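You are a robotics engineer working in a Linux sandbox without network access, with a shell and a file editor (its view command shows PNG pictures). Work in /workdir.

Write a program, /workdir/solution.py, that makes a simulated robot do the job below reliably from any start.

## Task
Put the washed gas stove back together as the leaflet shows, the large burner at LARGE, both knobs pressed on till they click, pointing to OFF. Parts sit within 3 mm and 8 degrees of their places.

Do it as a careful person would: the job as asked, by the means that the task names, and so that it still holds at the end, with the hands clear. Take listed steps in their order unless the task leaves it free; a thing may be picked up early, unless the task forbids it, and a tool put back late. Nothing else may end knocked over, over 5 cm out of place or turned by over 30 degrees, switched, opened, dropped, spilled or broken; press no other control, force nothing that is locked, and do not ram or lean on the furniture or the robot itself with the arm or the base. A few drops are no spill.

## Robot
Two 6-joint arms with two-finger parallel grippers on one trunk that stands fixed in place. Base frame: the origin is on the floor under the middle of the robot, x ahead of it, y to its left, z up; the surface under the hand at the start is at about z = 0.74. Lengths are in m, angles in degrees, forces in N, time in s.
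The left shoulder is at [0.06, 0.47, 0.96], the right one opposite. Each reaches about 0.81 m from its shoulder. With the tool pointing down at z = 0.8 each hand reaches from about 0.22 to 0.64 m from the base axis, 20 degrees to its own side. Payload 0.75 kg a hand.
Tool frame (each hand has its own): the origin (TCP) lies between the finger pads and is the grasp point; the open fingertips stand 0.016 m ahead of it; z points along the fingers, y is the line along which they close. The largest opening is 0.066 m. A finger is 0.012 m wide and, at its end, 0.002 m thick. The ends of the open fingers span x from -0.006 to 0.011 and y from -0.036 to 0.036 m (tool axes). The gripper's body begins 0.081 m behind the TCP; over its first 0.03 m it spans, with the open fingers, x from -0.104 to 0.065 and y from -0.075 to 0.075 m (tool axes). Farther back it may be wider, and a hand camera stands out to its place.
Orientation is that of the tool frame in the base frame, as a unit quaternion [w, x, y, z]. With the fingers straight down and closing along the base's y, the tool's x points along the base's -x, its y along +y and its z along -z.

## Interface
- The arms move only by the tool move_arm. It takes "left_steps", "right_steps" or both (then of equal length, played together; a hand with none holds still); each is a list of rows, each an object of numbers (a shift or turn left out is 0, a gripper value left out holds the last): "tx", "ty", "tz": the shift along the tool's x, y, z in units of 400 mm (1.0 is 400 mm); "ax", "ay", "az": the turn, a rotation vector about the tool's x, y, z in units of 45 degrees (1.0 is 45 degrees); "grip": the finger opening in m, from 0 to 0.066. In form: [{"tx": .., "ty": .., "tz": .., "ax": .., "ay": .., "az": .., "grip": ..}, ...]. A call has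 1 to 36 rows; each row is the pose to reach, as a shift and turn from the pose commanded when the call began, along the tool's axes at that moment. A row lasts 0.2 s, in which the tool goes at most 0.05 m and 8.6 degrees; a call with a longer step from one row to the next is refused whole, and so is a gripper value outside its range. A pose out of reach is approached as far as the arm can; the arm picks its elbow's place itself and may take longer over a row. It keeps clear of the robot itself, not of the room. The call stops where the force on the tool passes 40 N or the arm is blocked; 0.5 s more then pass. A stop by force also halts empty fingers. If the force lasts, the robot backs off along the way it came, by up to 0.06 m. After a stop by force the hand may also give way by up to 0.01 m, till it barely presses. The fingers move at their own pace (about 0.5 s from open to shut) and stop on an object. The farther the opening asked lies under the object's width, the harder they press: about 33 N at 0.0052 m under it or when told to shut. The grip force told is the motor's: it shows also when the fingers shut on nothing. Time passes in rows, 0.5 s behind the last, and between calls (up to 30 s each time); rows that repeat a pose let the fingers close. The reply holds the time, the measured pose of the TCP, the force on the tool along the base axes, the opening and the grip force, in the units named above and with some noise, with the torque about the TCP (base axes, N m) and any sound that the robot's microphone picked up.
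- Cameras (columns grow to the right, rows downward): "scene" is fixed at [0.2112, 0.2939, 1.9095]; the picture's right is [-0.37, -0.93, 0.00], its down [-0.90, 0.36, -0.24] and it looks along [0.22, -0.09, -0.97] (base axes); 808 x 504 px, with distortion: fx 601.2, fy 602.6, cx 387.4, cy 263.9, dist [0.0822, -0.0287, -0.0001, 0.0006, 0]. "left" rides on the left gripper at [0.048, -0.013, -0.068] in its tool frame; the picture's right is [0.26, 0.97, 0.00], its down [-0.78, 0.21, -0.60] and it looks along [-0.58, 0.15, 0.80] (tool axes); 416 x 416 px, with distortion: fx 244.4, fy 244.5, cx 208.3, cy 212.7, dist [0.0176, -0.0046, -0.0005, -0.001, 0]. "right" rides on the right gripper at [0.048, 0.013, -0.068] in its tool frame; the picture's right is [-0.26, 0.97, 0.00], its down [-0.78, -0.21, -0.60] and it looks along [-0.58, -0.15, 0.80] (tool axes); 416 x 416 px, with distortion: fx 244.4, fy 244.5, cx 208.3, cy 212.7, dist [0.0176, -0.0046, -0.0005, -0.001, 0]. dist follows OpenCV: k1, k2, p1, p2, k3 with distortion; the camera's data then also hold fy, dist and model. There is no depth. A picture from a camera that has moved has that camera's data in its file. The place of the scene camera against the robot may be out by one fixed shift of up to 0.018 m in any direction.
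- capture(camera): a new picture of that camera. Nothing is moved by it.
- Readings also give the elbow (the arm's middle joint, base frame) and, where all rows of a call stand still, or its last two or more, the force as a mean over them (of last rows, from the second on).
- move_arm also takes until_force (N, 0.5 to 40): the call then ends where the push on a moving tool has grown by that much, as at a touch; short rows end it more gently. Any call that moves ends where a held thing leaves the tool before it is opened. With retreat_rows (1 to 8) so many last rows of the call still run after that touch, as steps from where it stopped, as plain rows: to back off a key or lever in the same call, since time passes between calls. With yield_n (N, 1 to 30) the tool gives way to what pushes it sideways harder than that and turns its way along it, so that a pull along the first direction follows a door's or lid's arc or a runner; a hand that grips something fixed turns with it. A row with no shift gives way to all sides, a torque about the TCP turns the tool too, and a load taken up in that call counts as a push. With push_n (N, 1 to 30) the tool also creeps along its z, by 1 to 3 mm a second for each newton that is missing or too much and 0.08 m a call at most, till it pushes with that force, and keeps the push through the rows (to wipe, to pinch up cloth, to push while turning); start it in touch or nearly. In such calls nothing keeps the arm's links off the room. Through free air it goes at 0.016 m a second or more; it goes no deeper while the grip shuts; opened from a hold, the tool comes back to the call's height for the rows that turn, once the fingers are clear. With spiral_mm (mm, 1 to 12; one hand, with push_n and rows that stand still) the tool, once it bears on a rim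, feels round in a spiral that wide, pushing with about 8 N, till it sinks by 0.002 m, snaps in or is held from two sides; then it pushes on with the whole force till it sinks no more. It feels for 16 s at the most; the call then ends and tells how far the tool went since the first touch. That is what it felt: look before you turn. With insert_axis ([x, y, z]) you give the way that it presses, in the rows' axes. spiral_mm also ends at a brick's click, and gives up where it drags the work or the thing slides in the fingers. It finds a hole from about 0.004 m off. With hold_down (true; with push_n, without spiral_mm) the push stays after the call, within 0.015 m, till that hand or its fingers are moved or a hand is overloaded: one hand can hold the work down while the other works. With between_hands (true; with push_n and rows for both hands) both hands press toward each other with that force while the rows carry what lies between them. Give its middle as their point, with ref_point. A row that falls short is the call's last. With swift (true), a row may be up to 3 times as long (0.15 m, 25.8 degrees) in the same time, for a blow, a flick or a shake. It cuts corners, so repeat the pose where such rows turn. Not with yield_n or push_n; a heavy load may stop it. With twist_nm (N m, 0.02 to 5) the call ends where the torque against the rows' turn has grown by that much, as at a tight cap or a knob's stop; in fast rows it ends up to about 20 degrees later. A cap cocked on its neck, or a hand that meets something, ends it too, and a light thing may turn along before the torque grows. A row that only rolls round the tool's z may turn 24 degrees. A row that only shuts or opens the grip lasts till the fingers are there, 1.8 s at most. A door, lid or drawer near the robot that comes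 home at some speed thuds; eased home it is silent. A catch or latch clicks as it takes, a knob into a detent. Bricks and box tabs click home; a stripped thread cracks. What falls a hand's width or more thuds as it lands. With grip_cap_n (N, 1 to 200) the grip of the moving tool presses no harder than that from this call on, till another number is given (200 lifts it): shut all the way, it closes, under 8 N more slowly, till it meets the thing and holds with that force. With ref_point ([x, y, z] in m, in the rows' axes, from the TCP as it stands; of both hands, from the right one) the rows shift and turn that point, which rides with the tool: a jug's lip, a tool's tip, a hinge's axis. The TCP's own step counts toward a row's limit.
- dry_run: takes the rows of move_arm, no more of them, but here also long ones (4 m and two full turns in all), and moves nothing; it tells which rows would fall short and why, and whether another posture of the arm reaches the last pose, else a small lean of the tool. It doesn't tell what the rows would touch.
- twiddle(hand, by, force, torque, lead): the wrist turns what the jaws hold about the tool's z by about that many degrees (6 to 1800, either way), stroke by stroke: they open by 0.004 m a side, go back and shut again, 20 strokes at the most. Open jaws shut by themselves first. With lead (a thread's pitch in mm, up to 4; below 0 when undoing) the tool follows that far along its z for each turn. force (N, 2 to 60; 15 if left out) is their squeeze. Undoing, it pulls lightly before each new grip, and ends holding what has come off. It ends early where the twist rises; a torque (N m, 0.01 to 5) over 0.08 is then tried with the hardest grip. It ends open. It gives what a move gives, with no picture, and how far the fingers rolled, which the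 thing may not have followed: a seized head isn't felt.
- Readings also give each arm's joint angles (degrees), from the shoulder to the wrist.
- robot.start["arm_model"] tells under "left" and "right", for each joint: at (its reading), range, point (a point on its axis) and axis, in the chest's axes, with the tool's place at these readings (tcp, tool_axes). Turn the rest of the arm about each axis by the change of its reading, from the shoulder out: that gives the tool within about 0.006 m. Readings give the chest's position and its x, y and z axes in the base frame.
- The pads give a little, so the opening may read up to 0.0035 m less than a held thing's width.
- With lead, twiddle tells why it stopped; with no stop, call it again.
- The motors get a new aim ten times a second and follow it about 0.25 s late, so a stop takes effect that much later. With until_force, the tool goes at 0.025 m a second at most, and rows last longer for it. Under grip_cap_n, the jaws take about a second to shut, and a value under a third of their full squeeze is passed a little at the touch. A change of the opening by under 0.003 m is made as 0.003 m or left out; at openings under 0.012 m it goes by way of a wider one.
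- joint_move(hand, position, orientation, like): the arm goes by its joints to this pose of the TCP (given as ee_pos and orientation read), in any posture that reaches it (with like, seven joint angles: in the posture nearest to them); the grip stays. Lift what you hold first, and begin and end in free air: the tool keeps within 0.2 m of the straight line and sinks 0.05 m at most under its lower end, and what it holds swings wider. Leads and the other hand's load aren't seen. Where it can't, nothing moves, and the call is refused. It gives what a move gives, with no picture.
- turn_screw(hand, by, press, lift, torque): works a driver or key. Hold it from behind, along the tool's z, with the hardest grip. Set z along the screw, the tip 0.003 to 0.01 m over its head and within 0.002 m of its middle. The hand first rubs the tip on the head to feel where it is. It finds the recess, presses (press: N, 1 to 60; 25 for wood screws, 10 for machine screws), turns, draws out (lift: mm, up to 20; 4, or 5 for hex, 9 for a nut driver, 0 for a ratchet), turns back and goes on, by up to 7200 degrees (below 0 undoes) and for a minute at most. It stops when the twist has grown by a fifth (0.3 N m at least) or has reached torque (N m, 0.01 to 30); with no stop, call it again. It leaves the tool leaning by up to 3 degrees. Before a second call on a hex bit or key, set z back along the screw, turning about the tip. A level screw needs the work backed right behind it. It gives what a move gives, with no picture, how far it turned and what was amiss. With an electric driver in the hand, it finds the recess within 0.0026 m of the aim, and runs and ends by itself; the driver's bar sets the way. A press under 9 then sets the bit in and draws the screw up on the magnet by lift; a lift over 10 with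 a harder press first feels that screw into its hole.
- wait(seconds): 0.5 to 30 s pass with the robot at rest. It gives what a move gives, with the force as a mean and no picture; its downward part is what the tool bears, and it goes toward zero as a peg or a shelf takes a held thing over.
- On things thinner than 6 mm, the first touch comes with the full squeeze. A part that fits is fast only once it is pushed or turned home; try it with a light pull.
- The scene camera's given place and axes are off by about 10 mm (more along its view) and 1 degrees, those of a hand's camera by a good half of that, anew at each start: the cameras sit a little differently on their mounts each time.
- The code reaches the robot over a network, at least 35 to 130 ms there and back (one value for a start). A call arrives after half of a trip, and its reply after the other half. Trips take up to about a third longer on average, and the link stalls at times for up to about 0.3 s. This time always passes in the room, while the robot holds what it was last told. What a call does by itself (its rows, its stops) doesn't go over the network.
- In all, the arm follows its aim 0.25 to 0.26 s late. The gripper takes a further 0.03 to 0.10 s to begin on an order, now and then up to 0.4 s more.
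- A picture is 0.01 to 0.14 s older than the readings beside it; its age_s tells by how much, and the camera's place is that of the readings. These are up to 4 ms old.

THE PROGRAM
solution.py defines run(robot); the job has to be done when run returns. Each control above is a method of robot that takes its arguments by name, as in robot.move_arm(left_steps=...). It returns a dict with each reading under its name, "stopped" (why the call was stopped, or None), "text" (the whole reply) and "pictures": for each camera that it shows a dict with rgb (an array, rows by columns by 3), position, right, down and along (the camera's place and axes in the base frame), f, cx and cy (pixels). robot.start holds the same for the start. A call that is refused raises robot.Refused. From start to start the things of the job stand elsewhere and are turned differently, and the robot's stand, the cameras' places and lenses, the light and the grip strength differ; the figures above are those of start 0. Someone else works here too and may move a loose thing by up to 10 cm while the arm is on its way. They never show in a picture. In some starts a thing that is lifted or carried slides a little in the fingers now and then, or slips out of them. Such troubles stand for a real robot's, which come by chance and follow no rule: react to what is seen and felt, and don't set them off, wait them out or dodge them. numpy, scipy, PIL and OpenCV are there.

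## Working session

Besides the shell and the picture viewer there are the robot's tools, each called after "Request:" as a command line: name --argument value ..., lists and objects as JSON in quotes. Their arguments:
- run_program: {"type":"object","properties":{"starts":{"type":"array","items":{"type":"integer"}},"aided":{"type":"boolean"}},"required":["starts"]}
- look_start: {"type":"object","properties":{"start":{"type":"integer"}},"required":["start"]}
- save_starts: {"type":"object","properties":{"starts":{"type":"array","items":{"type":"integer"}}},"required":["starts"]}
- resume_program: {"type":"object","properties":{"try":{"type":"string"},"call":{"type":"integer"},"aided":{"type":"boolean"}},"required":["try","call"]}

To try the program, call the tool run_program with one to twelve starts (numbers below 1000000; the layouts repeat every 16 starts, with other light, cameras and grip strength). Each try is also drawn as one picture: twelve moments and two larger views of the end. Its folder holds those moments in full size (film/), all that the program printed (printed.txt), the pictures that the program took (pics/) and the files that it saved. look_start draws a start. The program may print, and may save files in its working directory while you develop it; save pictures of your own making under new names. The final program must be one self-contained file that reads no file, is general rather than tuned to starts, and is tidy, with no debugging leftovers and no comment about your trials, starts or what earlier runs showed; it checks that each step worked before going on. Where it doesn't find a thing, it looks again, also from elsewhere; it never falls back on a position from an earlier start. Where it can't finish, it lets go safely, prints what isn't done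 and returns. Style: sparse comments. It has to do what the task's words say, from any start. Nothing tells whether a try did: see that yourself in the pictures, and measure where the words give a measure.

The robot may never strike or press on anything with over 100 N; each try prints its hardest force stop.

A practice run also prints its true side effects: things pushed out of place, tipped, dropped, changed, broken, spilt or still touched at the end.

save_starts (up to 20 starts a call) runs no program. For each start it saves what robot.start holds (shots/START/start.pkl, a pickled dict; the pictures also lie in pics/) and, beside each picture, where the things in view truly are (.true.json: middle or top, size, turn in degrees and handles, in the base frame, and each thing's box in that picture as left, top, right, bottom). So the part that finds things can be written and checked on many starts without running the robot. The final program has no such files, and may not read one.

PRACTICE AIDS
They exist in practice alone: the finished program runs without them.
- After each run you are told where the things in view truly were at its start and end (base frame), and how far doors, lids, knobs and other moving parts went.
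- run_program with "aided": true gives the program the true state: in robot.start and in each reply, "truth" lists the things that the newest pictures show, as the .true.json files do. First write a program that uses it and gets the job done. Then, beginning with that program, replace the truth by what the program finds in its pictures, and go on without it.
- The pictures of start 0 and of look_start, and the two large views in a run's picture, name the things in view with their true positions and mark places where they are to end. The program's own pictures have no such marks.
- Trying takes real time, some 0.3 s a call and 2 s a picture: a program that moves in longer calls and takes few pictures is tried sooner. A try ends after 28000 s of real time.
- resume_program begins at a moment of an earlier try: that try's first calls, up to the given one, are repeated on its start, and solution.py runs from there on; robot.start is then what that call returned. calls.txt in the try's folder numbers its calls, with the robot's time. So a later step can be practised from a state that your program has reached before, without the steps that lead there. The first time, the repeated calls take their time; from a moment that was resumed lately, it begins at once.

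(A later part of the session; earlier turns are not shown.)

```bash
cd /workdir; cat src/e_job.py
```

```text
# ---------------------------------------------------------------- the job

# Views of the stove for calibration: turn from the straight way, tilt, distance.
VIEWS = ((0, 8, 0.31), (-28, 0, 0.26), (28, 4, 0.27), (0, 26, 0.31), (10, -8, 0.21), (-14, 16, 0.23))
# Places on the board, in the stove's frame, that each hand looks at when a part is not found.
LOOKOUTS = ((-0.2, 0.09), (-0.2, 0.33), (0.03, 0.33), (-0.22, 0.2))


class Track:
    """How the bench lies off its place as one arm sees it near a seat: x moves it about that seat."""

    def __init__(self, centre):
        self.centre, self.x, self.fresh = centre, np.zeros(6), True
        self.mean, self.cov = np.zeros(6), np.diag(spread(3, 3, 2, 0.3, 0.3, 0.4) ** 2)

    def at(self, x):
        return self.centre @ nudge(x) @ inv(self.centre)

    @property
    def error(self):
        return self.at(self.x)

    def update(self, x, cov):
        self.x, self.mean[:3], self.fresh = x, x[:3], False
        self.cov[:3, :3] = cov[:3, :3] + np.diag(np.array([0.5, 0.5, 0.4]) * MM) ** 2


class Hold:
    """How a part sits in the fingers: x moves it about the pads, as far as they let it."""

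    def __init__(self, part, grip, tool, seen):
        self.part, self.grip, self.origin, self.x, self.match = part, grip, tool, np.zeros(6), 0.8
        self.nominal = shift(*(inv(tool) @ seen - inv(grip))[:3, 3] * [part.kind is not PAN, 0, 1]) @ inv(grip)
        self.pads = pose(pointing(0, 180 - lean_of(grip)).T, PAD)
        self.sigma = spread(*{PAN: (1, 0.4, 1.5, 3, 3, 2), SUPPORT: (2, 0.4, 2, 1.5, 4, 1)}.get(
            part.kind, (2, 0.4, 2, 1.5, 4, 1 if part.kind.period else 0)))

    def at(self, x):
        return self.pads @ nudge(x) @ inv(self.pads) @ self.nominal

    @property
    def T(self):
        return self.at(self.x)


class Job:
    def __init__(self, robot):
        self.robot, self.arms = robot, [Arm(robot, "left"), Arm(robot, "right")]
        self.bench = self.eye = self.first_picture = self.first_guess = self.out = self.last_held = None
        self.views, self.dropped = [], set()

    # ------------------------------------------------------------ getting ready

    @staticmethod
    def rest_pose(arm):
        return pose(pointing(90 * arm.side, 0), arm.shoulder + [0, 0.28 * arm.side, 0.03])

    def park(self):
        if self.out:
            self.out.travel(self.rest_pose(self.out), self.bench.ceiling() + 0.02 if self.bench else 0.93)
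            self.out = None

    def use(self, arm):
        if self.out is not arm:
            self.park()
        self.out = arm

    def scene_picture(self):
        return Picture(self.robot.capture(camera="scene")["pictures"]["scene"])

    def find_fingers(self, arm):
        """Corrects the hand camera's place on the hand by the fingers that it sees."""
        pic = arm.look()[0]
        body, T = arm.fingers()
        steps = np.arange(-14, 14.1, 1.4) * MM
        T = T @ scan(pic, [(body, T)], 0, grid(steps, steps, steps), blur=2.5)
        T, fit = fit_body(pic, body, T, [], spread(10, 10, 10, 0.3, 0.3, 0.3), (10, 6, 4, 3))
        if fit.match[0] > 0.5:
            arm.mount = inv(T)

    def stove_lookouts(self):
        """Pictures that may show the stove, each with its camera's pose and the fingers in it."""
        pic = self.scene_picture()
        yield pic, pic.T, []
        for arm in self.arms:
            for azimuth in np.multiply((25, 45, 10), -arm.side):
                self.use(arm)
                arm.travel(pose(pointing(azimuth, 10), arm.shoulder + rz(azimuth) @ [0.28, 0, 0.12]), 0.93)
                yield *arm.look(), [arm.fingers()]

    def start_up(self):
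        for arm in self.arms:
            arm.jump(shift(z=0.02) @ arm.pose)
            arm.travel(self.rest_pose(arm), 0.93, 0.066)
        for view in self.stove_lookouts():
            match, stove, large = find_stove(*view)
            if match > 0.3:
                break
        else:
            raise Miss("the stove was not found")
        self.first_guess = pose(rz(yaw_of(stove)), (*stove[:2, 3], BOARD_Z + DECK))
        self.bench = Bench(self.first_guess, large)
        for arm in self.arms:
            self.calibrate(arm)
        self.park()
        pic = self.first_picture = self.scene_picture()
        fit = fit_stove(pic, self.bench.body, inv(pic.T) @ self.bench.stove, [], 60)
        self.eye = self.bench.stove @ inv(fit.scene[0][1]) if fit.match[0] > 0.3 else pic.T

    def look_at(self, arm, target, distance, turn=0, tilts=range(-5, 45, 5), aside=15):
        """Points the hand camera at `target`, as steeply as it can; `aside` degrees keep it clear of the fingers."""
        way = (target - arm.shoulder) * [1, 1, 0]
        for back in np.arange(30) * 0.01:
            for tilt in tilts:
                T = pose(pointing(np.arctan2(way[1], way[0]) / DEG + turn, tilt))
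                T[:3, 3] = target - apply(T @ arm.mount, rx(aside)[:, 2] * distance)
                T[2, 3] = max(T[2, 3], 0.91, self.bench.ceiling() + 0.03)
                T[:3, 3] += (back if arm.inverse(T)[2] > 90 else -back) * way / np.linalg.norm(way)
                if arm.slack(T) >= 8:
                    self.use(arm)
                    arm.travel(T, max(0.89, self.bench.ceiling()), 0.066)
                    return True
        return False

    def calibrate(self, arm):
        """Looks at the stove from several postures and finds the offsets of the arm's joints."""
        for turn, tilt, distance in VIEWS:
            if not self.look_at(arm, apply(self.bench.stove, [-0.03, 0.06 * arm.side, 0]), distance, turn, [tilt], 0):
                continue
            if not any(a is arm for a, *_ in self.views):
                self.find_fingers(arm)
            pic, camera = arm.look()
            fit = fit_stove(pic, self.bench.body, inv(camera) @ self.bench.stove, [arm.fingers()], 54)
            if fit.match[0] > 0.5 and fit.seen[0] > 100:
                self.views.append((arm, arm.inverse(arm.read), fit.scene[0][1], fit.cov))
                self.solve_offsets()
        if sum(a is arm for a, *_ in self.views) < 2:
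            raise Miss("the %s hand could not make out the stove" % arm.name)

    def solve_offsets(self):
        play = np.diag(spread(1, 1, 1, 0.3, 0.3, 0.3) ** 2)
        weights = [np.linalg.cholesky(np.linalg.inv(cov + play)).T for *_, cov in self.views]
        prior = np.r_[np.full(12, 2.5), 0.02, 0.02, 1.0]

        def stove_at(x):
            return self.first_guess @ pose(rz(x[14]), (x[12], x[13], 0))

        def misfit(u):
            x = u * prior
            out = [u]
            for (arm, q, T, _), W in zip(self.views, weights):
                camera = arm.forward(q + x[:12].reshape(2, 6)[self.arms.index(arm)]) @ arm.mount
                out.append(W @ twist(inv(camera @ T) @ stove_at(x)))
            return np.concatenate(out)

        x = least_squares(misfit, np.zeros(15), loss="soft_l1", f_scale=2).x * prior
        self.arms[0].offsets, self.arms[1].offsets = x[:6], x[6:12]
        self.bench.stove = stove_at(x)

    # ------------------------------------------------------------ finding the parts

    def lookouts(self):
        """Pictures of the board, each with its camera's pose and the fingers in it."""
        self.park()
        yield self.scene_picture(), self.eye, []
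        for arm in self.arms:
            for x, y in LOOKOUTS:
                if self.look_at(arm, apply(self.bench.stove, [x, y * arm.side, -DECK]), 0.29):
                    yield *arm.look(), [arm.fingers()]

    def search_round(self, part, overview):
        """Looks for a part round the place where it was last held: on its seat, then where the overview has changed."""
        bench, kind, found = self.bench, part.kind.proper, []
        place = apply(inv(bench.stove), part.T[:3, 3]) * [1, 1, 0]
        target, side = apply(bench.stove, place), 1 if place[1] > 0 else -1
        arm = min(self.arms, key=lambda a: np.linalg.norm(a.shoulder - target))
        if not self.look_at(arm, target, 0.25):
            return found
        pic, camera = arm.look()
        others = bench.scenery(inv(camera)) + [arm.fingers()]
        if kind in bench.due(side):
            T, fit = home_in_anyhow(pic, kind, inv(camera) @ bench.seat(kind, side), others, kind.radius / MM / 5, (0,))
            if fit.match[0] > 0.15 and filled(pic, kind, T, others) > 0.8:
                return [(2.0, kind, kind.grounded(camera @ T))]
        steps = np.arange(-2, 3) * 0.03
        for x, y, _ in place + grid(steps, steps, [0]):
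            start = inv(camera) @ bench.stove @ shift(x, y, -DECK * (abs(x) > HALF_DEPTH * MM or abs(y) > HALF_WIDTH * MM))
            tries = [(shape, *home_in(pic, shape, start, others, 15, spread(4, 4, 1.5, 0.5, 0.5, 8)),
                      0.1 * (shape is not kind)) for shape in [kind] + kind.falls]
            for shape, T, fit, doubt in tries + [(kind, *home_in_askew(pic, kind, start, others, 15), 0.1)]:
                score, T = fit.match[0] + filled(pic, shape, T, others) - doubt, shape.grounded(camera @ T)
                unlike = [p for p in bench.parts() if p.kind is not kind and kind in (*RINGS, SUPPORT)
                          or p.kind.material != kind.material and np.linalg.norm((p.T - T)[:2, 3]) < 0.04]
                room = bench.room(apply(T, [UP * kind.height / 2]), unlike, deck=False)
                new = changed(self.first_picture, overview, kind, inv(self.eye) @ T)
                if new and score > 1.0 and fit.seen[0] > 10 and room > 0.3 * kind.radius:
                    found.append((score + 0.1, kind, T))
        return found

    def survey(self):
        """Finds the loose parts afresh, and goes on looking while one is in doubt."""
        bench, found, trail = self.bench, [], self.last_held
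        bench.loose = []
        wanted = {kind: bench.lacking(kind) for kind in KINDS if bench.lacking(kind)}

        def best():
            return [f for kind, count in wanted.items() for f in [f for f in distinct(found) if f[1] is kind][:count]]

        def complete():
            return sum(score > 1.25 for score, _, _ in best()) == sum(wanted.values())

        for pic, camera, fingers in self.lookouts():
            stove, table, *rest = bench.scenery(inv(camera))
            shapes = [shape for kind in wanted for shape in [kind] + kind.falls * (kind in self.dropped)]
            found += find_parts(pic, camera, [stove] + rest + fingers, table, shapes)
            if trail and not complete():
                found, trail = found + self.search_round(trail, pic), None
            if complete():
                break
        bench.loose = [Part(kind, T) for _, kind, T in best()]

    # ------------------------------------------------------------ taking a part

    def sight(self, arm, part, across):
        """Gives the pose of a lying part as the hand camera sees it, and notes its place."""
        (pic, camera), kind, leans = arm.look(), part.kind, lean_of(part.T) > 1
        others = self.bench.scenery(inv(camera), [part]) + [arm.fingers()]
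        turns = turns_about(UP, np.arange(-20, 21, 10) if kind.period and across > 8 else (0,))
        T, fit = home_in(pic, kind, inv(camera) @ part.T, others, across, spread(4, 4, 3, 1 + 3 * leans, 1 + 3 * leans, 6),
                         (-4, 0, 4) if across > 8 else (-2.5, 0, 2.5), turns)
        if fit.match[0] < 0.25 and (fit.match[0] < 0.15 or filled(pic, kind, T, others) < 0.93):
            T, fit = home_in_askew(pic, kind, inv(camera) @ kind.grounded(part.T), others, across)
            if fit.match[0] < 0.4 and (fit.match[0] < 0.25 or filled(pic, kind, T, others) < 0.85):
                raise Miss("the %s is not where it was" % kind.name)
        seen = camera @ T if leans else kind.upright(camera @ T)
        part.T = shift(z=(part.T - seen)[2, 3]) @ seen
        return seen

    def hover(self, arm, part, grip, back=0.0):
        """Brings the open fingers over a part, or `back` short of it; gives the best of the grips equal to `grip`."""
        self.use(arm)
        grip = pose(rz(self.bench.stance(arm, part, part.T, grip)[1])) @ grip
        tool = shift(z=0.05) @ part.T @ grip
        tool[:2, 3] -= back * tool[:2, 2]
        arm.travel(arm.raised(tool, BOARD_Z + 0.075), self.bench.ceiling(), part.kind.opening)
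        return grip

    def examine(self, part, view):
        """Looks from low down whether a part stands upright, leans on something or has fallen over."""
        probe = Part(part.kind.anyhow, part.T)
        holds = self.bench.holds(self.arms, probe, part.T, TILTS[7:]) or self.bench.holds(self.arms, probe, part.T, TILTS)
        if holds:
            _, _, arm, grip, _ = holds[view % len(holds)]
            self.hover(arm, probe, grip, 0.05)
            pic, camera = arm.look()
            others = self.bench.scenery(inv(camera), [part]) + [arm.fingers()]
            part.kind, T = how_it_lies(pic, part.kind.proper, inv(camera) @ part.T, others)
            seen = camera @ T
            part.T = seen if lean_of(seen) > 5 else shift(z=(part.T - seen)[2, 3]) @ level(seen)

    def pick(self, arm, part, grip):
        kind, grip = part.kind, self.hover(arm, part, grip)
        seen = self.sight(arm, part, 10 if part.on_stove else 18)
        arm.steer(shift(z=0.022) @ seen @ grip, PAD, 1.5 * MM, 2)
        for look in range(5):
            # From just over the ground, a part cannot be told from its shadow.
            if (arm.pose @ arm.mount - seen)[2, 3] > 0.028:
                seen = self.sight(arm, part, 5)
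            off = apply(arm.pose, PAD) - apply(seen @ grip, PAD)
            if np.hypot(*off[:2]) < (1.8 + 0.4 * look) * MM and abs(off[2]) < (1 + 0.6 * look) * MM:
                break
            arm.steer(seen @ grip, PAD, 1 * MM, 3, kind is PAN)
        else:
            raise Miss("the fingers did not get round the " + kind.name)
        arm.grip(0.0)
        arm.hold = Hold(part, grip, arm.pose, seen)
        if not arm.holding:
            raise Miss("the fingers did not close on the " + kind.name)
        self.last_held = part
        arm.steer(shift(z=0.03) @ arm.pose, PAD, tries=1)
        if kind is kind.proper:
            self.check_hold(arm)

    def check_hold(self, arm, pic=None, camera=None):
        """Measures how the part sits in the fingers, and searches more widely if it seems to have slid."""
        if pic is None:
            pic, camera = arm.look()
        hold, kind = arm.hold, arm.hold.part.kind
        others = self.bench.scenery(inv(camera), [hold.part]) + [arm.fingers()]

        def fit_from(start, reaches):
            return Fit(pic, lambda x: [(kind.body, inv(arm.mount) @ hold.at(x))] + others, hold.sigma, 1, reaches, start)

        best = fit_from(hold.x, (6, 4, 3, 2))
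        if best.match[0] < hold.match - 0.1:
            for drop, swing in grid((0, -3, -6), (-14, -7, 0, 7, 14)):
                start = hold.x + spread(0, 0, drop, *((swing, 0) if kind is PAN else (0, swing)), 0)
                fit = fit_from(start, (9, 6, 4, 3, 2))
                best = max(best, fit, key=lambda f: f.match[0] - 0.04 * (f is fit))
        if best.match[0] < 0.2:
            raise Miss("the %s is not in the fingers" % kind.name)
        hold.x, hold.match = best.x, best.match[0]

    # ------------------------------------------------------------ fitting a part

    def watch(self, arm, part, side, track, free=False):
        """Fits stove, fitted parts and `part` to a new picture; gives the part's pose on the bench."""
        bench, hold, (pic, camera) = self.bench, arm.hold, arm.look()
        stack = [p for p in bench.fitted[side] if (p.kind is KNOB) == (part.kind is KNOB)]
        if free:
            self.check_hold(arm, pic, camera)

        def shading(p):
            way = (track.centre - camera)[:2, 3]
            return shift(*p.kind.farther * way / np.linalg.norm(way))

        def build(x):
            V = inv(camera) @ track.at(track.mean + x[:6])
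            below = [(p.kind.body, V @ shading(p) @ shift(*x[12 + 2 * k:14 + 2 * k]) @ p.T) for k, p in enumerate(stack)]
            rest = bench.scenery(V, stack + [part])
            own = inv(arm.mount) @ hold.at(x[6:12]) if hold else V @ part.T @ nudge(x[6:12])
            own = inv(camera) @ shading(part) @ camera @ own
            return [(part.kind.body, own), rest[0]] + below + rest[1:] + [arm.fingers()]

        sigma = hold.sigma if hold else spread(2, 2, 0.6, 1, 1, 3 if part.kind.period else 0)
        play = [(1.2 if p.kind is PAN else 0.4 if hold else 0.8) * MM for p in stack for _ in "xy"]
        root = np.diag(np.r_[np.zeros(6), sigma, play])
        root[:6, :6] = np.linalg.cholesky(track.cov)
        start = np.r_[track.x - track.mean, hold.x if hold else np.zeros(6), np.zeros(len(play))]
        starts = [start]
        if track.fresh:
            starts += [start + step * MM * axis for axis in np.eye(len(start))[:3] for step in (3.5, -3.5)]
        fit = max((Fit(pic, build, root, 2 + len(stack), (7, 5, 3, 2), x) for x in starts),
                  key=lambda f: f.match[1:] @ np.sqrt(f.seen[1:]))
        if fit.match[0] < 0.1:
            raise Miss("the %s is not where it should be" % part.kind.name)
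        track.update(track.mean + fit.x[:6], fit.cov)
        if hold:
            hold.x = fit.x[6:12]
        else:
            for k, p in enumerate(stack):
                p.T = shift(*fit.x[12 + 2 * k:14 + 2 * k]) @ p.T
        return inv(shading(part) @ track.error) @ camera @ fit.scene[0][1]

    def fit_part(self, arm, part, side):
        """Steers the held part onto its seat and lets go."""
        bench, kind, hold = self.bench, part.kind, arm.hold
        track = Track(bench.seat(kind, side))
        turn = pose(rz(bench.stance(arm, part, track.centre, hold.grip)[1]))
        seat, guide = (shift(*-part.bias) @ T @ turn for T in (track.centre, bench.guide(kind, side)))

        def aim(over, height):
            return arm.carrying(track.error @ over @ shift(z=height)), hold.T[:3, 3]

        def felt():
            return inv(track.error) @ arm.pose @ hold.T

        def watch(over, free=False):
            part.T = self.watch(arm, part, side, track, free)
            return np.linalg.norm((part.T - over)[:2, 3]), (part.T - over)[2, 3]

        def is_down():
            if kind is PAN:
                pic, camera = arm.look()
                part.T = level(felt())
                return jet_shows(pic, inv(camera) @ track.error @ track.centre) and (part.T - seat)[2, 3] < 5 * MM
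            across, height = watch(guide)
            return across < 4.5 * MM and height < min(4 * MM, 0.6 * kind.entry)

        arm.travel(aim(guide, kind.entry + 0.035)[0], bench.ceiling([part]))
        watch(guide, True)
        arm.steer(*aim(guide, kind.entry + 0.016), tries=1)
        watch(guide, True)
        depth = (-3 if kind is KNOB else 0.8) * MM
        for attempt in range(5):
            for _ in range(4):
                arm.steer(*aim(guide, kind.entry + 3.5 * MM))
                if watch(guide, True)[0] < 1.5 * MM:
                    break
            inside = aim(guide, max(kind.entry - 7 * MM, depth))
            if attempt or kind is KNOB:
                arm.feel(*inside, 2.5 * MM)
            else:
                arm.steer(*inside, tries=1, touching=True)
            for more in (0, 2 * MM, 4 * MM):
                if max(depth + 1.4 * MM, 0.5 * MM) < (felt() - seat)[2, 3] < max(kind.entry - 2 * MM, 7.5 * MM):
                    arm.steer(*aim(guide if kind is KNOB else seat, depth - more), tries=1, touching=True)
            if is_down():
                break
            arm.rise(max(kind.entry - (part.T - seat)[2, 3], 0) + 5 * MM)
        else:
            raise Miss("the %s does not go onto its seat" % kind.name)
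        if kind is KNOB:
            self.press(arm)
        for _ in range(4):
            if kind is KNOB or np.linalg.norm((part.T - seat)[:2, 3]) < 1.0 * MM:
                break
            arm.steer(*aim(seat, 1.2 * MM), within=0.6 * MM, tries=3, touching=True)
            is_down()
        self.let_go(arm)
        part.T = level(part.T)
        part.T[2, 3] = seat[2, 3]

    def inspect(self, arm, part, side):
        """Looks down on a part that has been let go, and tells whether it sits on its seat."""
        seat, believed = self.bench.seat(part.kind, side), part.T
        target = apply(self.bench.stove, [(JET_X - 30) * MM, side * BURNER_Y * MM, 0.015])
        self.look_at(arm, seat[:3, 3] if part.kind is KNOB else target, 0.21, aside=0)
        part.T = self.watch(arm, part, side, Track(seat))
        part.bias[:2] = np.clip((part.T - believed)[:2, 3], -3 * MM, 3 * MM)
        return self.bench.sits(part, side, {PAN: 3, KNOB: 4}.get(part.kind, 2.1) * MM)

    @staticmethod
    def press(arm):
        """Presses the knob ever harder, with no push sideways, till it clicks."""
        arm.clicked, force = False, np.zeros(3)
        for push in range(8, 34, 3):
            force[2] = -push
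            arm.push(force)
            if arm.clicked or np.linalg.norm(arm.force) > 32:
                break
            force[:2] += 0.4 * arm.force[:2]
        arm.relax()
        if not arm.clicked:
            height = arm.pose[2, 3]
            arm.rise(6 * MM)
            if arm.pose[2, 3] > height + 3.5 * MM:
                raise Miss("the knob did not click")

    @staticmethod
    def let_go(arm):
        arm.relax()
        opening, arm.hold = arm.hold.part.kind.opening, None
        arm.grip(opening)
        arm.rise(0.025)

    def put_down(self, arm, part, spot):
        spot = spot @ pose(rz(self.bench.stance(arm, part, spot, arm.hold.grip)[1]))
        arm.travel(arm.carrying(shift(z=0.014) @ spot), self.bench.ceiling([part]))
        self.check_hold(arm)
        arm.steer(arm.carrying(shift(z=-0.003) @ spot), arm.hold.T[:3, 3], tries=1, touching=True)
        part.T = spot
        self.let_go(arm)

    def set_upright(self, arm, part, tool):
        arm.travel(shift(z=0.014) @ tool, self.bench.ceiling([part]))
        arm.steer(tool, PAD, tries=1, touching=True)
        part.T = arm.pose @ arm.hold.T
        self.let_go(arm)
        self.survey()

    # ------------------------------------------------------------ the steps

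    def clear_hand(self):
        """Lifts the working hand clear and takes what it still holds back to where it lay."""
        arm = self.out
        if not arm:
            return
        if not arm.holding:
            if arm.hold:
                arm.hold.part.T, arm.hold = arm.pose @ arm.hold.T, None
            arm.grip(min(0.066, arm.opening + 0.018))
        arm.rise(0.04)
        arm.jump(arm.raised(shift(z=0.01) @ arm.pose, self.bench.ceiling()))
        if arm.hold:
            part, origin = arm.hold.part, arm.hold.origin
            arm.travel(shift(z=0.02) @ origin, self.bench.ceiling([part]))
            arm.steer(origin, PAD, tries=1, touching=True)
            part.T = level(origin @ arm.hold.nominal)
            self.let_go(arm)

    def next_leg(self, kind, side, attempt):
        bench, goal = self.bench, self.bench.seat(kind, side)
        parts = [p for p in bench.loose if p.kind.proper is kind]
        if not parts:
            raise Miss("the %s was not found" % kind.name)
        part = max(parts, key=lambda p: (p.on_stove, p.T[1, 3] * side))
        part.T = part.kind.grounded(part.T)
        if kind in self.dropped:
            self.examine(part, attempt // 2)
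        if part.kind is kind:
            leg = bench.plan(self.arms, part, goal)
            leg = leg if leg.arm else bench.make_room(self.arms, part, goal)
        else:
            leg = bench.righting(self.arms, part)
        if not leg.arm and kind in self.dropped and part.kind.anyhow is not part.kind:
            part.kind = part.kind.anyhow
            leg = bench.righting(self.arms, part)
        if not leg.arm:
            raise Miss("the hands cannot get at the " + kind.name)
        return leg, leg.end is goal

    def recover(self):
        if self.last_held:
            self.dropped.add(self.last_held.kind.proper)
        for _ in range(3):
            try:
                self.clear_hand()
                return self.survey()
            except Miss as miss:
                print("Trying again:", miss)
        raise Miss("the hand did not come clear")

    def do_step(self, kind, side):
        bench, unseen = self.bench, 0
        for attempt in range(12):
            unseen = 0 if any(p.kind is kind for p in bench.loose) else unseen + 1
            if unseen > 2:
                raise Miss("the %s was not found" % kind.name)
            try:
                (_, part, arm, grip, end), last = self.next_leg(kind, side, attempt)
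                self.pick(arm, part, grip)
                if part.kind is not part.kind.proper:
                    self.set_upright(arm, part, end)
                elif not last:
                    self.put_down(arm, part, end)
                else:
                    self.fit_part(arm, part, side)
                    if self.inspect(arm, part, side):
                        part.T = shift(z=(end - part.T)[2, 3]) @ level(part.T)
                        bench.loose.remove(part)
                        bench.fitted[side].append(part)
                        self.last_held = None
                        return
            except Miss as miss:
                print("Trying again:", miss)
                if attempt > 1:
                    self.dropped.add(kind)
                self.recover()
        raise Miss("the %s could not be fitted" % kind.name)

    def withdraw(self):
        for _ in range(3):
            try:
                if self.out and self.out.hold:
                    self.clear_hand()
                return self.park()
            except Miss as miss:
                print("Trying again:", miss)


def run(robot):
    job = Job(robot)
    steps = [(kind, burner) for kinds in STEPS for kind, burner in zip(kinds, ("LARGE", "SMALL"))]
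    try:
        job.start_up()
        job.survey()
        while steps:
            kind, burner = steps[0]
            job.do_step(kind, job.bench.large * (1 if burner == "LARGE" else -1))
            steps.pop(0)
    except Miss as miss:
        print("Giving up: %s. Not fitted: %s." % (miss, ", ".join("%s at %s" % (k.name, b) for k, b in steps)))
    job.withdraw()
```

```bash
cd /workdir; cat src/b_vision.py; cat tmp/s19.py; cat tmp/s20.py
```

```text
# ---------------------------------------------------------------- fitting outlines
# A scene is a list of (body, pose in the camera's frame).

class Picture:
    def __init__(self, data):
        self.rgb = np.asarray(data["rgb"])
        self.size = np.array(self.rgb.shape[1::-1])
        U, _, V = np.linalg.svd(np.stack([data["right"], data["down"], data["along"]], 1))
        self.T = pose(U @ V, data["position"])
        self.K = np.array([[data["f"], 0, data["cx"]], [0, data.get("fy", data["f"]), data["cy"]], [0, 0, 1.0]])
        self.dist = np.array(data.get("dist", np.zeros(5)), float)
        r, g, b = cv2.split(cv2.GaussianBlur(self.rgb.astype(np.float32), (0, 0), 0.7))
        total = r + g + b
        self.look = np.dstack([total / 300, 2 * (r - b) / (total + 40), 3 * (r - g) / (total + 40)])

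    def pixels(self, X):
        z = np.maximum(X[..., 2], 1e-3)
        x, y = np.clip(X[..., 0] / z, -1.3, 1.3), np.clip(X[..., 1] / z, -1.3, 1.3)
        k1, k2, p1, p2, k3 = self.dist
        r2 = x * x + y * y
        g = 1 + r2 * (k1 + r2 * (k2 + r2 * k3))
        u, v = x * g + 2 * p1 * x * y + p2 * (r2 + 2 * x * x), y * g + p1 * (r2 + 2 * y * y) + 2 * p2 * x * y
        return np.stack([self.K[0, 0] * u + self.K[0, 2], self.K[1, 1] * v + self.K[1, 2]], -1)

    def rays(self, uv):
        xy = cv2.undistortPoints(np.asarray(uv, float).reshape(-1, 1, 2), self.K, self.dist).reshape(-1, 2)
        return np.c_[xy, np.ones(len(xy))]

    def within(self, uv, border=4):
        return ((uv > border) & (uv < self.size - 1 - border)).all(-1)


def sample(image, uv):
    return cv2.remap(image, uv.astype(np.float32), None, cv2.INTER_LINEAR, borderMode=cv2.BORDER_REPLICATE)


def cast(scene, rays):
    depth, material = np.full(len(rays), np.inf), np.full(len(rays), ANY)
    for body, T in scene:
        eye, d = inv(T)[:3, 3], rays @ T[:3, :3]
        for solid in body:
            t = solid.hit(eye, d)
            nearer = t < depth
            depth[nearer], material[nearer] = t[nearer], solid.material
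    return depth, material


def strength(change, jump):
    """How well a change of look answers an expected one. Gloss can reverse a change of brightness."""
    answer = (change * jump).sum(-1)
    return np.maximum(answer, (jump[..., 0] != 0) * (0.5 * np.linalg.norm(change, axis=-1) - 0.01))


class Outline:
    """The edge points of one body that should show, with the change of look across each."""

    def __init__(self, pic, scene, index):
        body, T = scene[index]
        eye = inv(T)[:3, 3]
        P, steps = map(np.vstack, zip(*(solid.edges(eye) for solid in body)))
        X = apply(T, P)
        uv = pic.pixels(X)
        along = (pic.pixels(apply(T, P + 0.01 * steps)) - uv) * 100
        length = np.linalg.norm(along, axis=1) + 1e-9
        normal, jump = np.c_[-along[:, 1], along[:, 0]] / length[:, None], np.zeros_like(P)
        k = np.flatnonzero((X[:, 2] > 0.02) & pic.within(uv))
        if len(k):
            rays = np.vstack([X[k] / X[k, 2:], pic.rays(uv[k] + 0.25 * normal[k]), pic.rays(uv[k] - 0.25 * normal[k])])
            depth, material = (a.reshape(3, -1) for a in cast(scene, rays))
            jump[k] = LOOK[material[1]] - LOOK[material[2]] + [1e-6, 0, 0]
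            jump[k[np.isin(material[1:], (RED, BLUE)).any(0)], 0] = 0
            k = k[(depth[0] > X[k, 2] - 0.6 * MM) & (np.linalg.norm(jump[k], axis=1) > 0.25)]
        self.index, self.P, self.uv, self.normal = index, P[k], uv[k], normal[k]
        self.jump = jump[k] / (jump[k] ** 2).sum(1)[:, None]
        self.span = np.minimum(length[k] / 2.5, 1)

    def seek(self, pic, reach):
        """Finds the best edge within `reach` pixels across each point."""
        s = np.arange(-reach - 1, reach + 1.01, 0.5)
        line = self.uv[:, None] + s[None, :, None] * self.normal[:, None]
        side = self.normal[:, None, ::-1] * [1, -1]
        profile = sum(sample(pic.look, line + a * side) for a in (-1, 0, 1)) / 3
        g, s = strength(profile[:, 2:] - profile[:, :-2], self.jump[:, None]), s[1:-1]
        peaks = g[:, 1:-1] * ((g[:, 1:-1] >= g[:, 2:]) & (g[:, 1:-1] > g[:, :-2]))
        rows, j = np.arange(len(g)), np.argmax(np.tanh(peaks / 0.22) * np.exp(-0.7 * (s[1:-1] / reach) ** 2), 1)
        a, b, c = g[rows, j], g[rows, j + 1], g[rows, j + 2]
        offset = s[j + 1] + 0.25 * np.clip((a - c) / np.minimum(a - 2 * b + c, -1e-6), -1, 1)
        self.found = self.uv + offset[:, None] * self.normal
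        self.weight = np.clip(peaks[rows, j] / 0.15 - 0.25, 0, 1) * self.span

    def misfit(self, pic, scene):
        return ((pic.pixels(apply(scene[self.index][1], self.P)) - self.found) * self.normal).sum(1)


def turns_about(axis, angles, centre=(0, 0, 0)):
    return [shift(*centre) @ nudge(np.r_[0, 0, 0, np.multiply(axis, a * DEG)]) @ inv(shift(*centre)) for a in angles]


def scan(pic, scene, index, shifts, turns=(np.eye(4),), blur=1.5):
    """Tries a body at all shifts and turns, given in its own frame; gives the best move."""
    soft = cv2.GaussianBlur(pic.look, (0, 0), blur)
    gx, gy = (cv2.Sobel(soft, -1, *k, scale=0.3 * blur) for k in ((1, 0), (0, 1)))
    body, T = scene[index]
    best, move = -1.0, np.eye(4)
    for turn in turns:
        o = Outline(pic, scene[:index] + [(body, T @ turn)] + scene[index + 1:], index)
        if len(o.P) < 8:
            continue
        k = slice(None, None, 1 + len(o.P) // 250)
        uv = pic.pixels(apply(T, apply(turn, o.P[k])[None] + shifts[:, None]))
        change = sample(gx, uv) * o.normal[k, :1] + sample(gy, uv) * o.normal[k, 1:]
        g = np.tanh(strength(change, o.jump[k]) / 0.3) * pic.within(uv, 1)
        score = g @ o.span[k] / (o.span[k].sum() + 5)
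        if score.max() > best:
            best, move = score.max(), shift(*shifts[score.argmax()]) @ turn
    return move


class Fit:
    """Robust fit of the parameters x of build(x), a scene whose first `count` bodies are measured.

    sigma: the prior's spread for each parameter, or a square root of its covariance;
    match[i]: share of body i's outline that lies on an edge; seen[i]: length of that outline.
    """

    def __init__(self, pic, build, sigma, count=1, reaches=(6, 4, 3, 2), start=None):
        unit, root = np.eye(len(sigma)), sigma if sigma.ndim == 2 else np.diag(sigma)
        u, H = np.zeros(len(sigma)) if start is None else np.linalg.pinv(root) @ start, unit
        for reach in reaches:
            self.match, self.seen = np.zeros(count), np.zeros(count)
            scene = build(root @ u)
            outlines = [o for o in (Outline(pic, scene, i) for i in range(count)) if len(o.P)]
            if not outlines:
                break
            for o in outlines:
                o.seek(pic, reach)

            def misfit(u):
                scene = build(root @ u)
                return np.concatenate([o.misfit(pic, scene) for o in outlines])

            r, weight = misfit(u), np.concatenate([o.weight / (1 + o.weight.sum() / 100) for o in outlines])
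            J = np.stack([(misfit(u + 1e-3 * e) - r) * 1e3 for e in unit], 1)
            step = np.zeros(len(u))
            for scale in np.geomspace(reach, max(0.6, reach / 5), 6):
                w = weight / (1 + ((r + J @ step) / scale) ** 2) ** 2 / 1.2 ** 2
                H = J.T @ (J * w[:, None]) + unit
                step = -np.linalg.solve(H, J.T @ (w * r) + u)
            u = u + step
            scene = build(root @ u)
            for o in outlines:
                self.seen[o.index] = o.span.sum()
                self.match[o.index] = o.weight @ (np.abs(o.misfit(pic, scene)) < 1) / (o.span.sum() + 3)
        self.x, self.cov = root @ u, root @ np.linalg.inv(H) @ root.T
        self.scene = build(self.x)


def fit_body(pic, body, T, others, sigma, reaches=(6, 4, 3, 2)):
    """Refines the pose T (camera frame) of one body among others that stay."""
    fit = Fit(pic, lambda x: [(body, T @ nudge(x))] + others, sigma, 1, reaches)
    return fit.scene[0][1], fit


def blue_spots(pic, count=10):
    """Small spots that are bluer than all round them, as (pixel, amount of blue), strongest first."""
    warm = cv2.GaussianBlur(pic.look[..., 1], (0, 0), 0.8)
    around = [cv2.warpAffine(cv2.GaussianBlur(warm, (0, 0), 1.2), np.c_[np.eye(2), 7 * rz(a)[:2, 0]], warm.shape[::-1],
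                             borderMode=cv2.BORDER_REPLICATE) for a in range(0, 360, 45)]
    score = (np.sort(around, 0)[1] - warm) * (pic.look[..., 0] > 0.3)
    spots = []
    while len(spots) < count and score.max() > 0.15:
        v, u = np.unravel_index(score.argmax(), score.shape)
        patch = cv2.getRectSubPix(warm, (13, 13), (float(u), float(v)))
        blue = np.maximum(np.median([a[v, u] for a in around]) - patch - 0.05, 0)
        spots.append((np.array([u, v]) + blue.ravel() @ grid(np.arange(-6, 7), np.arange(-6, 7)) / blue.sum(), blue.sum()))
        cv2.circle(score, (int(u), int(v)), 8, 0, -1)
    return spots


def find_stove(pic, camera, others):
    """Finds the two blue dots of the deck; the bigger one marks LARGE. Gives (match, pose, side)."""
    dots = []
    for uv, area in blue_spots(pic):
        ray = camera[:3, :3] @ pic.rays(uv)[0]
        depth = (BOARD_Z + DECK - camera[2, 3]) / ray[2]
        dots.append((camera[:3, 3] + ray * depth, area * depth ** 2 / -ray[2]))
    best = 0.0, None, 1
    for left, left_area in dots:
        for right, right_area in dots:
            d = left - right
            if abs(np.linalg.norm(d) - 2 * DOT_Y * MM) < 0.04:
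                large = 1 if left_area > right_area else -1
                T = pose(rz(np.arctan2(-d[0], d[1]) / DEG), (left + right) / 2) @ shift(-SPINDLE_X * MM)
                T, fit = fit_body(pic, stove_model(large), inv(camera) @ T, others + [(TABLE, inv(camera) @ T)],
                                  spread(10, 10, 15, 1.5, 1.5, 2), (8, 6, 4, 3, 2))
                best = max(best, (fit.match[0], camera @ T, large), key=lambda b: b[0])
    return best


def fit_stove(pic, body, T, others, across):
    """Searches `across` mm round the stove's pose T (camera frame) and fits it there."""
    steps = np.arange(-across, across + 1, 3) * MM
    scene = [(body, T), (TABLE, T)] + others
    T = T @ scan(pic, scene, 0, grid(steps, steps, [0]), turns_about(UP, np.arange(-6, 7, 2)), 3.0)
    return Fit(pic, lambda x: [(body, T @ nudge(x)), (TABLE, T @ nudge(x))] + others,
               spread(20, 20, 20, 4, 4, 4), 1, (14, 10, 6, 4, 3, 2))


class TopView:
    """A picture laid flat on a level plane, with what each spot looks like."""
    CELL = 2 * MM

    def __init__(self, pic, camera, z, others):
        self.xs, self.ys = np.arange(0.16, 1.0, self.CELL), np.arange(-0.7, 0.9, self.CELL)
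        X = apply(inv(camera), np.stack(np.broadcast_arrays(self.xs[:, None], self.ys[None], z), -1))
        uv = pic.pixels(X)
        shown = (X[..., 2] > 0.03) & pic.within(uv, 2)
        coarse = grid(np.arange(0, pic.size[0], 4.0), np.arange(0, pic.size[1], 4.0))
        hidden = np.isfinite(cast(others, pic.rays(coarse))[0]).reshape(-1, len(np.arange(0, pic.size[0], 4)))
        shown &= sample(cv2.dilate(hidden.astype(np.float32), np.ones((3, 3))), uv / 4) < 0.5
        bright, warm, _ = cv2.split(sample(pic.look, uv))
        bluish = shown & (warm < 0.06) & (bright > 0.6)
        light, tint = (np.median(bright[bluish]), np.median(warm[bluish])) if bluish.sum() > 500 else (1.15, -0.08)
        black = np.clip((0.62 - bright / light) / 0.15, 0, 1)
        brass = np.clip((warm - tint - 0.55) / 0.2, 0, 1) * (bright > 0.35 * light)
        alu = np.clip((warm - tint - 0.07) / 0.08, 0, 1) * (1 - black) * (1 - brass)
        self.maps = {m: (v * shown).astype(np.float32) for m, v in ((BLACK, black), (BRASS, brass), (ALU, alu))}
        self.board = (shown * np.clip(1 - black - brass - alu, 0, 1)).astype(np.float32)

    def mean_over(self, image, inner, outer):
        n = int(outer / self.CELL) + 1
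        r = np.hypot(*np.mgrid[-n:n + 1, -n:n + 1]) * self.CELL
        ring = ((r >= inner) & (r <= outer)).astype(np.float32)
        return cv2.filter2D(image, -1, ring / ring.sum(), borderType=cv2.BORDER_CONSTANT)

    def candidates(self, kind, count=5):
        """Spots where a disc or ring of the part's colour and size lies, best first."""
        own, r = self.maps[kind.material], kind.radius
        inner = {SUPPORT: 0.061, PAN: 0.02}.get(kind, 0.012 if kind in RINGS else 0)
        score = self.mean_over(own, inner, r - MM) - self.mean_over(own, r + 3 * MM, r + 9 * MM)
        if kind is SUPPORT:
            score -= self.mean_over(own, 0.02, 0.055)
        score *= np.clip(0.4 + self.mean_over(self.board, r + 3 * MM, r + 15 * MM), 0, 1)
        spots = []
        while len(spots) < count and score.max() > 0.2:
            i, j = np.unravel_index(score.argmax(), score.shape)
            spots.append((score[i, j], self.xs[i], self.ys[j]))
            cv2.circle(score, (int(j), int(i)), int(r / self.CELL), 0, -1)
        return spots


def home_in(pic, kind, T, others, across, sigma, heights=(0,), turns=None):
    """Searches `across` mm round a part's pose T (camera frame), at each height, and keeps the best fit."""
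    if turns is None:
        turns = turns_about(UP, np.arange(0, kind.period or 1, 7.5 if kind is SUPPORT else 15))
    far = T[2, 3] > 0.5
    cell = max(1.5, 1.25 * T[2, 3] / pic.K[0, 0] / MM)
    steps = np.arange(-across, across + 0.1, cell)
    sigma = sigma * [1, 1, 1, 1, 1, 1 if kind.period else 0]
    fits = []
    for height in heights:
        move = scan(pic, [(kind.body, T)] + others, 0, grid(steps, steps, [height]) * MM, turns, 1.0 if far else 1.5)
        fits.append(fit_body(pic, kind.body, T @ move, others, sigma, (3, 2, 2) if far else (6, 4, 3, 2)))
    return max(fits, key=lambda f: f[1].match[0] - ((inv(T) @ f[0])[2, 3] / 0.02) ** 2)


def home_in_askew(pic, kind, T, others, across):
    """Like home_in, for a part that leans on something, with one side on the ground at T."""
    sigma = spread(5, 5, 4, 6, 6, 12 if kind.period else 0)
    yaws = turns_about(UP, np.arange(0, kind.period or 1, 15 if kind is SUPPORT else 30))
    leans = [turn for a in range(0, 360, 60) for turn in turns_about(rz(a)[0], (11, 33))]
    fits = [home_in(pic, kind, T, others, across, sigma, turns=[shift(z=-kind.foot(lean)) @ lean @ yaw for yaw in yaws])
            for lean in leans]
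    return fit_body(pic, kind.body, max(fits, key=lambda f: f[1].match[0] * min(f[1].seen[0], 40))[0], others, sigma)


def home_in_anyhow(pic, kind, T, others, across, heights=(-4, 0, 4)):
    """The level fit of a part or, unless it lies on its side, the leaning one where that is clearly better."""
    flat = home_in(pic, kind, T, others, across, spread(4, 4, 3, 1, 1, 6), heights)
    if flat[1].match[0] > 0.85 or 0 < lean_of(kind.lie) < 179:
        return flat
    askew = home_in_askew(pic, kind, T, others, across)
    return askew if askew[1].match[0] > flat[1].match[0] + 0.09 and askew[1].seen[0] > 0.6 * flat[1].seen[0] else flat


def filled(pic, kind, T, others):
    """Share of what would show of a part at T (camera frame) that has the part's colour; less if it is mostly hidden."""
    steps = np.linspace(-1.3, 1.3, 40) * kind.radius
    uv = pic.pixels(apply(T, grid(steps, steps, [kind.height / 2])))
    rays = pic.rays(uv)
    depth = np.where(pic.within(uv), cast([(kind.body, T)], rays)[0], np.inf)
    behind, material = cast(others, rays)
    own = depth < behind
    bright, warm, _ = sample(pic.look, uv[None])[0].T
    black, brass = bright < 0.55 * np.percentile(pic.look[..., 0], 75), warm > min(np.median(warm[~own]) + 0.42, 0.65)
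    board = warm[~own & (material == BOARD)]
    bluish = warm < (np.median(board) + 0.05 if len(board) > 50 else -np.inf)
    coloured = own & {BLACK: black, BRASS: brass, ALU: ~(black | bluish) & (warm < 0.65)}[kind.material]
    return coloured.sum() / (max(own.sum(), 0.6 * np.isfinite(depth).sum()) + 5)


def changed(before, after, kind, T):
    """Tells whether two pictures of one camera differ where a part at T (camera frame) would show."""
    steps = np.linspace(-0.9, 0.9, 13) * kind.radius
    uv = after.pixels(apply(T, grid(steps, steps, [kind.height / 2])))[None]
    return np.linalg.norm(sample(after.look, uv) - sample(before.look, uv), axis=-1).mean() > 0.05


def unrolled(pic, T, r, z, angles):
    """Log brightness on circles about the z axis of T (camera frame): a row for each radius r or height z, in mm."""
    r, z = np.reshape(r, (-1, 1)), np.reshape(z, (-1, 1))
    X = np.stack(np.broadcast_arrays(r * np.cos(angles), r * np.sin(angles), z), -1) * MM
    return np.log(sample(pic.look[..., 0], pic.pixels(apply(T, X))) + 0.05)


def circle_shows(pic, T, radius):
    """Tells whether a circle of this radius in mm shows in the plane of T (camera frame), near its origin."""
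    steps, best = np.arange(-2, 2.1, 0.5) * MM, 0.0
    for move in grid(steps, steps, [0]):
        rows = unrolled(pic, T @ shift(*move), radius + np.arange(-4, 4.1, 0.5), 0, np.arange(48) * np.pi / 24)
        edge = np.abs(rows[2:] - rows[:-2])
        best = max(best, np.median(edge[7]) / (np.median(edge[[0, 1, 2, -3, -2, -1]]) + 0.01))
    return best > 2


def ports_end_short(pic, T, radius):
    """Tells whether a flame ring's ports stop short of its upper face, as they do when it is upside down."""
    eye = inv(T)[:3, 3]
    rows = unrolled(pic, T, radius / MM, [7.5, 8, 8.5, 9, 10.75, 11.25],
                    np.arctan2(eye[1], eye[0]) + np.linspace(-0.8, 0.8, 100))
    rows -= cv2.blur(rows, (17, 1))
    middle, top = rows[:4].mean(0), rows[4:].mean(0)
    return eye[2] < np.hypot(*eye[:2]) and middle.std() > 0.03 and top @ middle < 0.22 * middle @ middle


def how_it_lies(pic, kind, T, others):
    """The shape in which a part lies on the ground near T (camera frame), and its pose."""
    ways = [(shape, *home_in_anyhow(pic, shape, T, others, 18)) for shape in [kind] + kind.falls]
    # Where the outline does not tell a round part from its upside-down shape, its details do.
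    if kind in RINGS:
        del ways[0 if ports_end_short(pic, ways[0][1], kind.radius) else 1]
    elif kind in BASES + CAPS:
        if circle_shows(pic, ways[1][1] @ ways[1][0].lie, CAP_STUB if kind in CAPS else BASE_MOUTH):
            del ways[0]
        elif ways[1][2].match[0] < ways[0][2].match[0] + 0.35:
            del ways[1]
    shape, found, fit = max(ways, key=lambda f: (f[2].match[0] - 0.25) * f[2].seen[0])
    return (shape, found) if fit.match[0] > (0.3 if shape is kind else 0.37) and fit.seen[0] > 30 else (kind, T)


def jet_shows(pic, jet):
    """Tells whether the brass side of the jet (camera frame) is in view, as it is once a pan is down."""
    eye = inv(jet)[:3, 3]
    a, z = grid(np.arctan2(eye[1], eye[0]) + np.linspace(-0.7, 0.7, 7), np.arange(5, 13, 1.5)).T
    uv = pic.pixels(apply(jet, np.c_[13.65 * np.cos(a), 13.65 * np.sin(a), z] * MM))
    r, g, b = np.median(sample(pic.rgb.astype(np.float32), uv[None])[0], 0)
    return (r - b) / (r + g + b + 3) > 0.37


def find_parts(pic, camera, others, backdrop, kinds):
    """What looks like parts that stand on the board, as (score, kind, pose)."""
    view, found = TopView(pic, camera, BOARD_Z + 0.014, others + [(TABLE[1:], backdrop[1])]), []
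    for kind in kinds:
        for score, x, y in view.candidates(kind):
            T, fit = home_in(pic, kind, inv(camera) @ shift(x, y, BOARD_Z), others + [backdrop], 9,
                             spread(5, 5, 2, 0.3, 0.3, 8))
            if fit.match[0] > 0.25 and fit.seen[0] > 10 and fit.match[0] + score > 0.9:
                found.append((fit.match[0] + score, kind.proper, level(camera @ T)))
    return found


def distinct(found):
    """Keeps the best of finds that overlap, best first."""
    kept = []
    for score, kind, T in sorted(found, key=lambda f: -f[0]):
        if all(np.linalg.norm((T - U)[:2, 3]) > 0.75 * (kind.radius + k.radius) for _, k, U in kept):
            kept.append((score, kind, T))
    return kept
"""search_round offline: s19.py RUN_START:call ..."""
import sys,re,os; sys.path.insert(0,'/workdir/dev')
from off import *
import off
from multiprocessing import Pool
def setup(run,c):
    d=rundir(run); L,F=pickle.load(open(d+'/log.pkl','rb')); f=[f for f in F if f['call']==c][0]
    l=[l for l in open(d+'/trace.txt') if l[:3].strip()==str(c) and 'SEARCH' in l][0]
    name=l[11:l.index(' [')]; place=np.array(l[l.index('[')+1:l.index(']')].split(),float)*1e-3
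    camera=f['cam']; pic=Picture(list(L[c][2]['pictures'].values())[0]); sc=f['scene'][1:]
    snap=pickle.load(open(d+'/snap.pkl','rb'))[0]
    b=Bench(snap['stove'],snap['large'])
    for n,T in sc[2:-1]:
        p=Part(BY[n],camera@T); b.fitted[1 if apply(inv(b.stove),p.T[:3,3])[1]>0 else -1].append(p)
    caps=[j for j in range(c) if L[j][0]=='capture' and L[j][1]['camera']=='scene']
    sv=[g for g in F if g['call']==caps[1]][0]; eye=b.stove@inv([T for n,T in sv['scene'] if n=='stove'][0]) if sv['scene'][0][0]=='stove' else None
    if eye is None:
        sv=[g for g in F if g['call']==caps[2]][0]; eye=b.stove@inv([T for n,T in sv['scene'] if n=='stove'][0])
    class A:
        shoulder=np.zeros(3)
        def look(s): return pic,camera
        def fingers(s): return finger_model(f['arm'][1]),sc[-1][1]
    j=Job.__new__(Job); j.bench=b; j.arms=[A()]; j.eye=eye; j.look_at=lambda *a,**k:True
    j.first_picture=Picture(list(L[caps[1]][2]['pictures'].values())[0])
    true=[t for k in range(max(0,c-6),c+1) if L[k][0]=='capture' for t in L[k][2].get('truth',[]) if name in t['name']]
    true=min(true,key=lambda t:np.linalg.norm(t['centre'][:2]-place[:2])) if true else None
    return j,Part(BY[name],shift(*place)),Picture(list(L[caps[-1]][2]['pictures'].values())[0]),true
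def job(a):
    run,c=a.split(':'); j,part,now,true=setup(run,int(c)); t=time.time()
    r=j.search_round(part,now)
    return '%s %s true %s tilt %s | %s  %.0fs'%(a,part.kind.name,true and true['centre'],true and true.get('tilt'),[(round(float(s),2),(T[:3,3]*1e3).round().tolist()) for s,k,T in distinct(r)],time.time()-t)
if __name__=='__main__':
    with Pool(2) as p:
        for l in p.imap(job,sys.argv[1:]): print(l,flush=True)
import sys; sys.path.insert(0,'/workdir/tmp')
from s19 import *
def dbg(a):
    run,c=a.split(':'); j,part,now,true=setup(run,int(c)); bench=j.bench; kind=part.kind; arm=j.arms[0]
    pic,camera=arm.look(); others = bench.scenery(inv(camera)) + [arm.fingers()]
    place = apply(inv(bench.stove), part.T[:3, 3]) * [1, 1, 0]; steps = np.arange(-2, 3) * 0.03; out=[a]
    for x, y, _ in place + grid(steps, steps, [0]):
        W=bench.stove @ shift(x, y, -DECK * (abs(x) > HALF_DEPTH * MM or abs(y) > HALF_WIDTH * MM))
        if np.linalg.norm(W[:2,3]-true['centre'][:2])>0.03: continue
        start = inv(camera) @ W
        tries = [(shape, *home_in(pic, shape, start, others, 15, spread(4, 4, 1.5, 0.5, 0.5, 8)), 0.1 * (shape is not kind)) for shape in [kind] + kind.falls]
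        for shape, T, fit, doubt in tries + [(kind, *home_in_askew(pic, kind, start, others, 15), 0.1)]:
            fl=filled(pic, shape, T, others); G=shape.grounded(camera @ T)
            room = bench.room(apply(G, [UP * kind.height / 2]), deck=False)
            new = changed(j.first_picture, now, kind, inv(j.eye) @ G)
            out.append('%s shape %d m %.2f/%d f %.2f lean %.0f at %s room %.0f new %s'%(W[:2,3]*1e3,([kind]+kind.falls).index(shape),fit.match[0],fit.seen[0],fl,lean_of(camera@T),G[:3,3]*1e3,room*1e3,new))
    return '\n'.join(out)
with Pool(2) as p:
    for l in p.imap(dbg,sys.argv[1:]): print(l)
```

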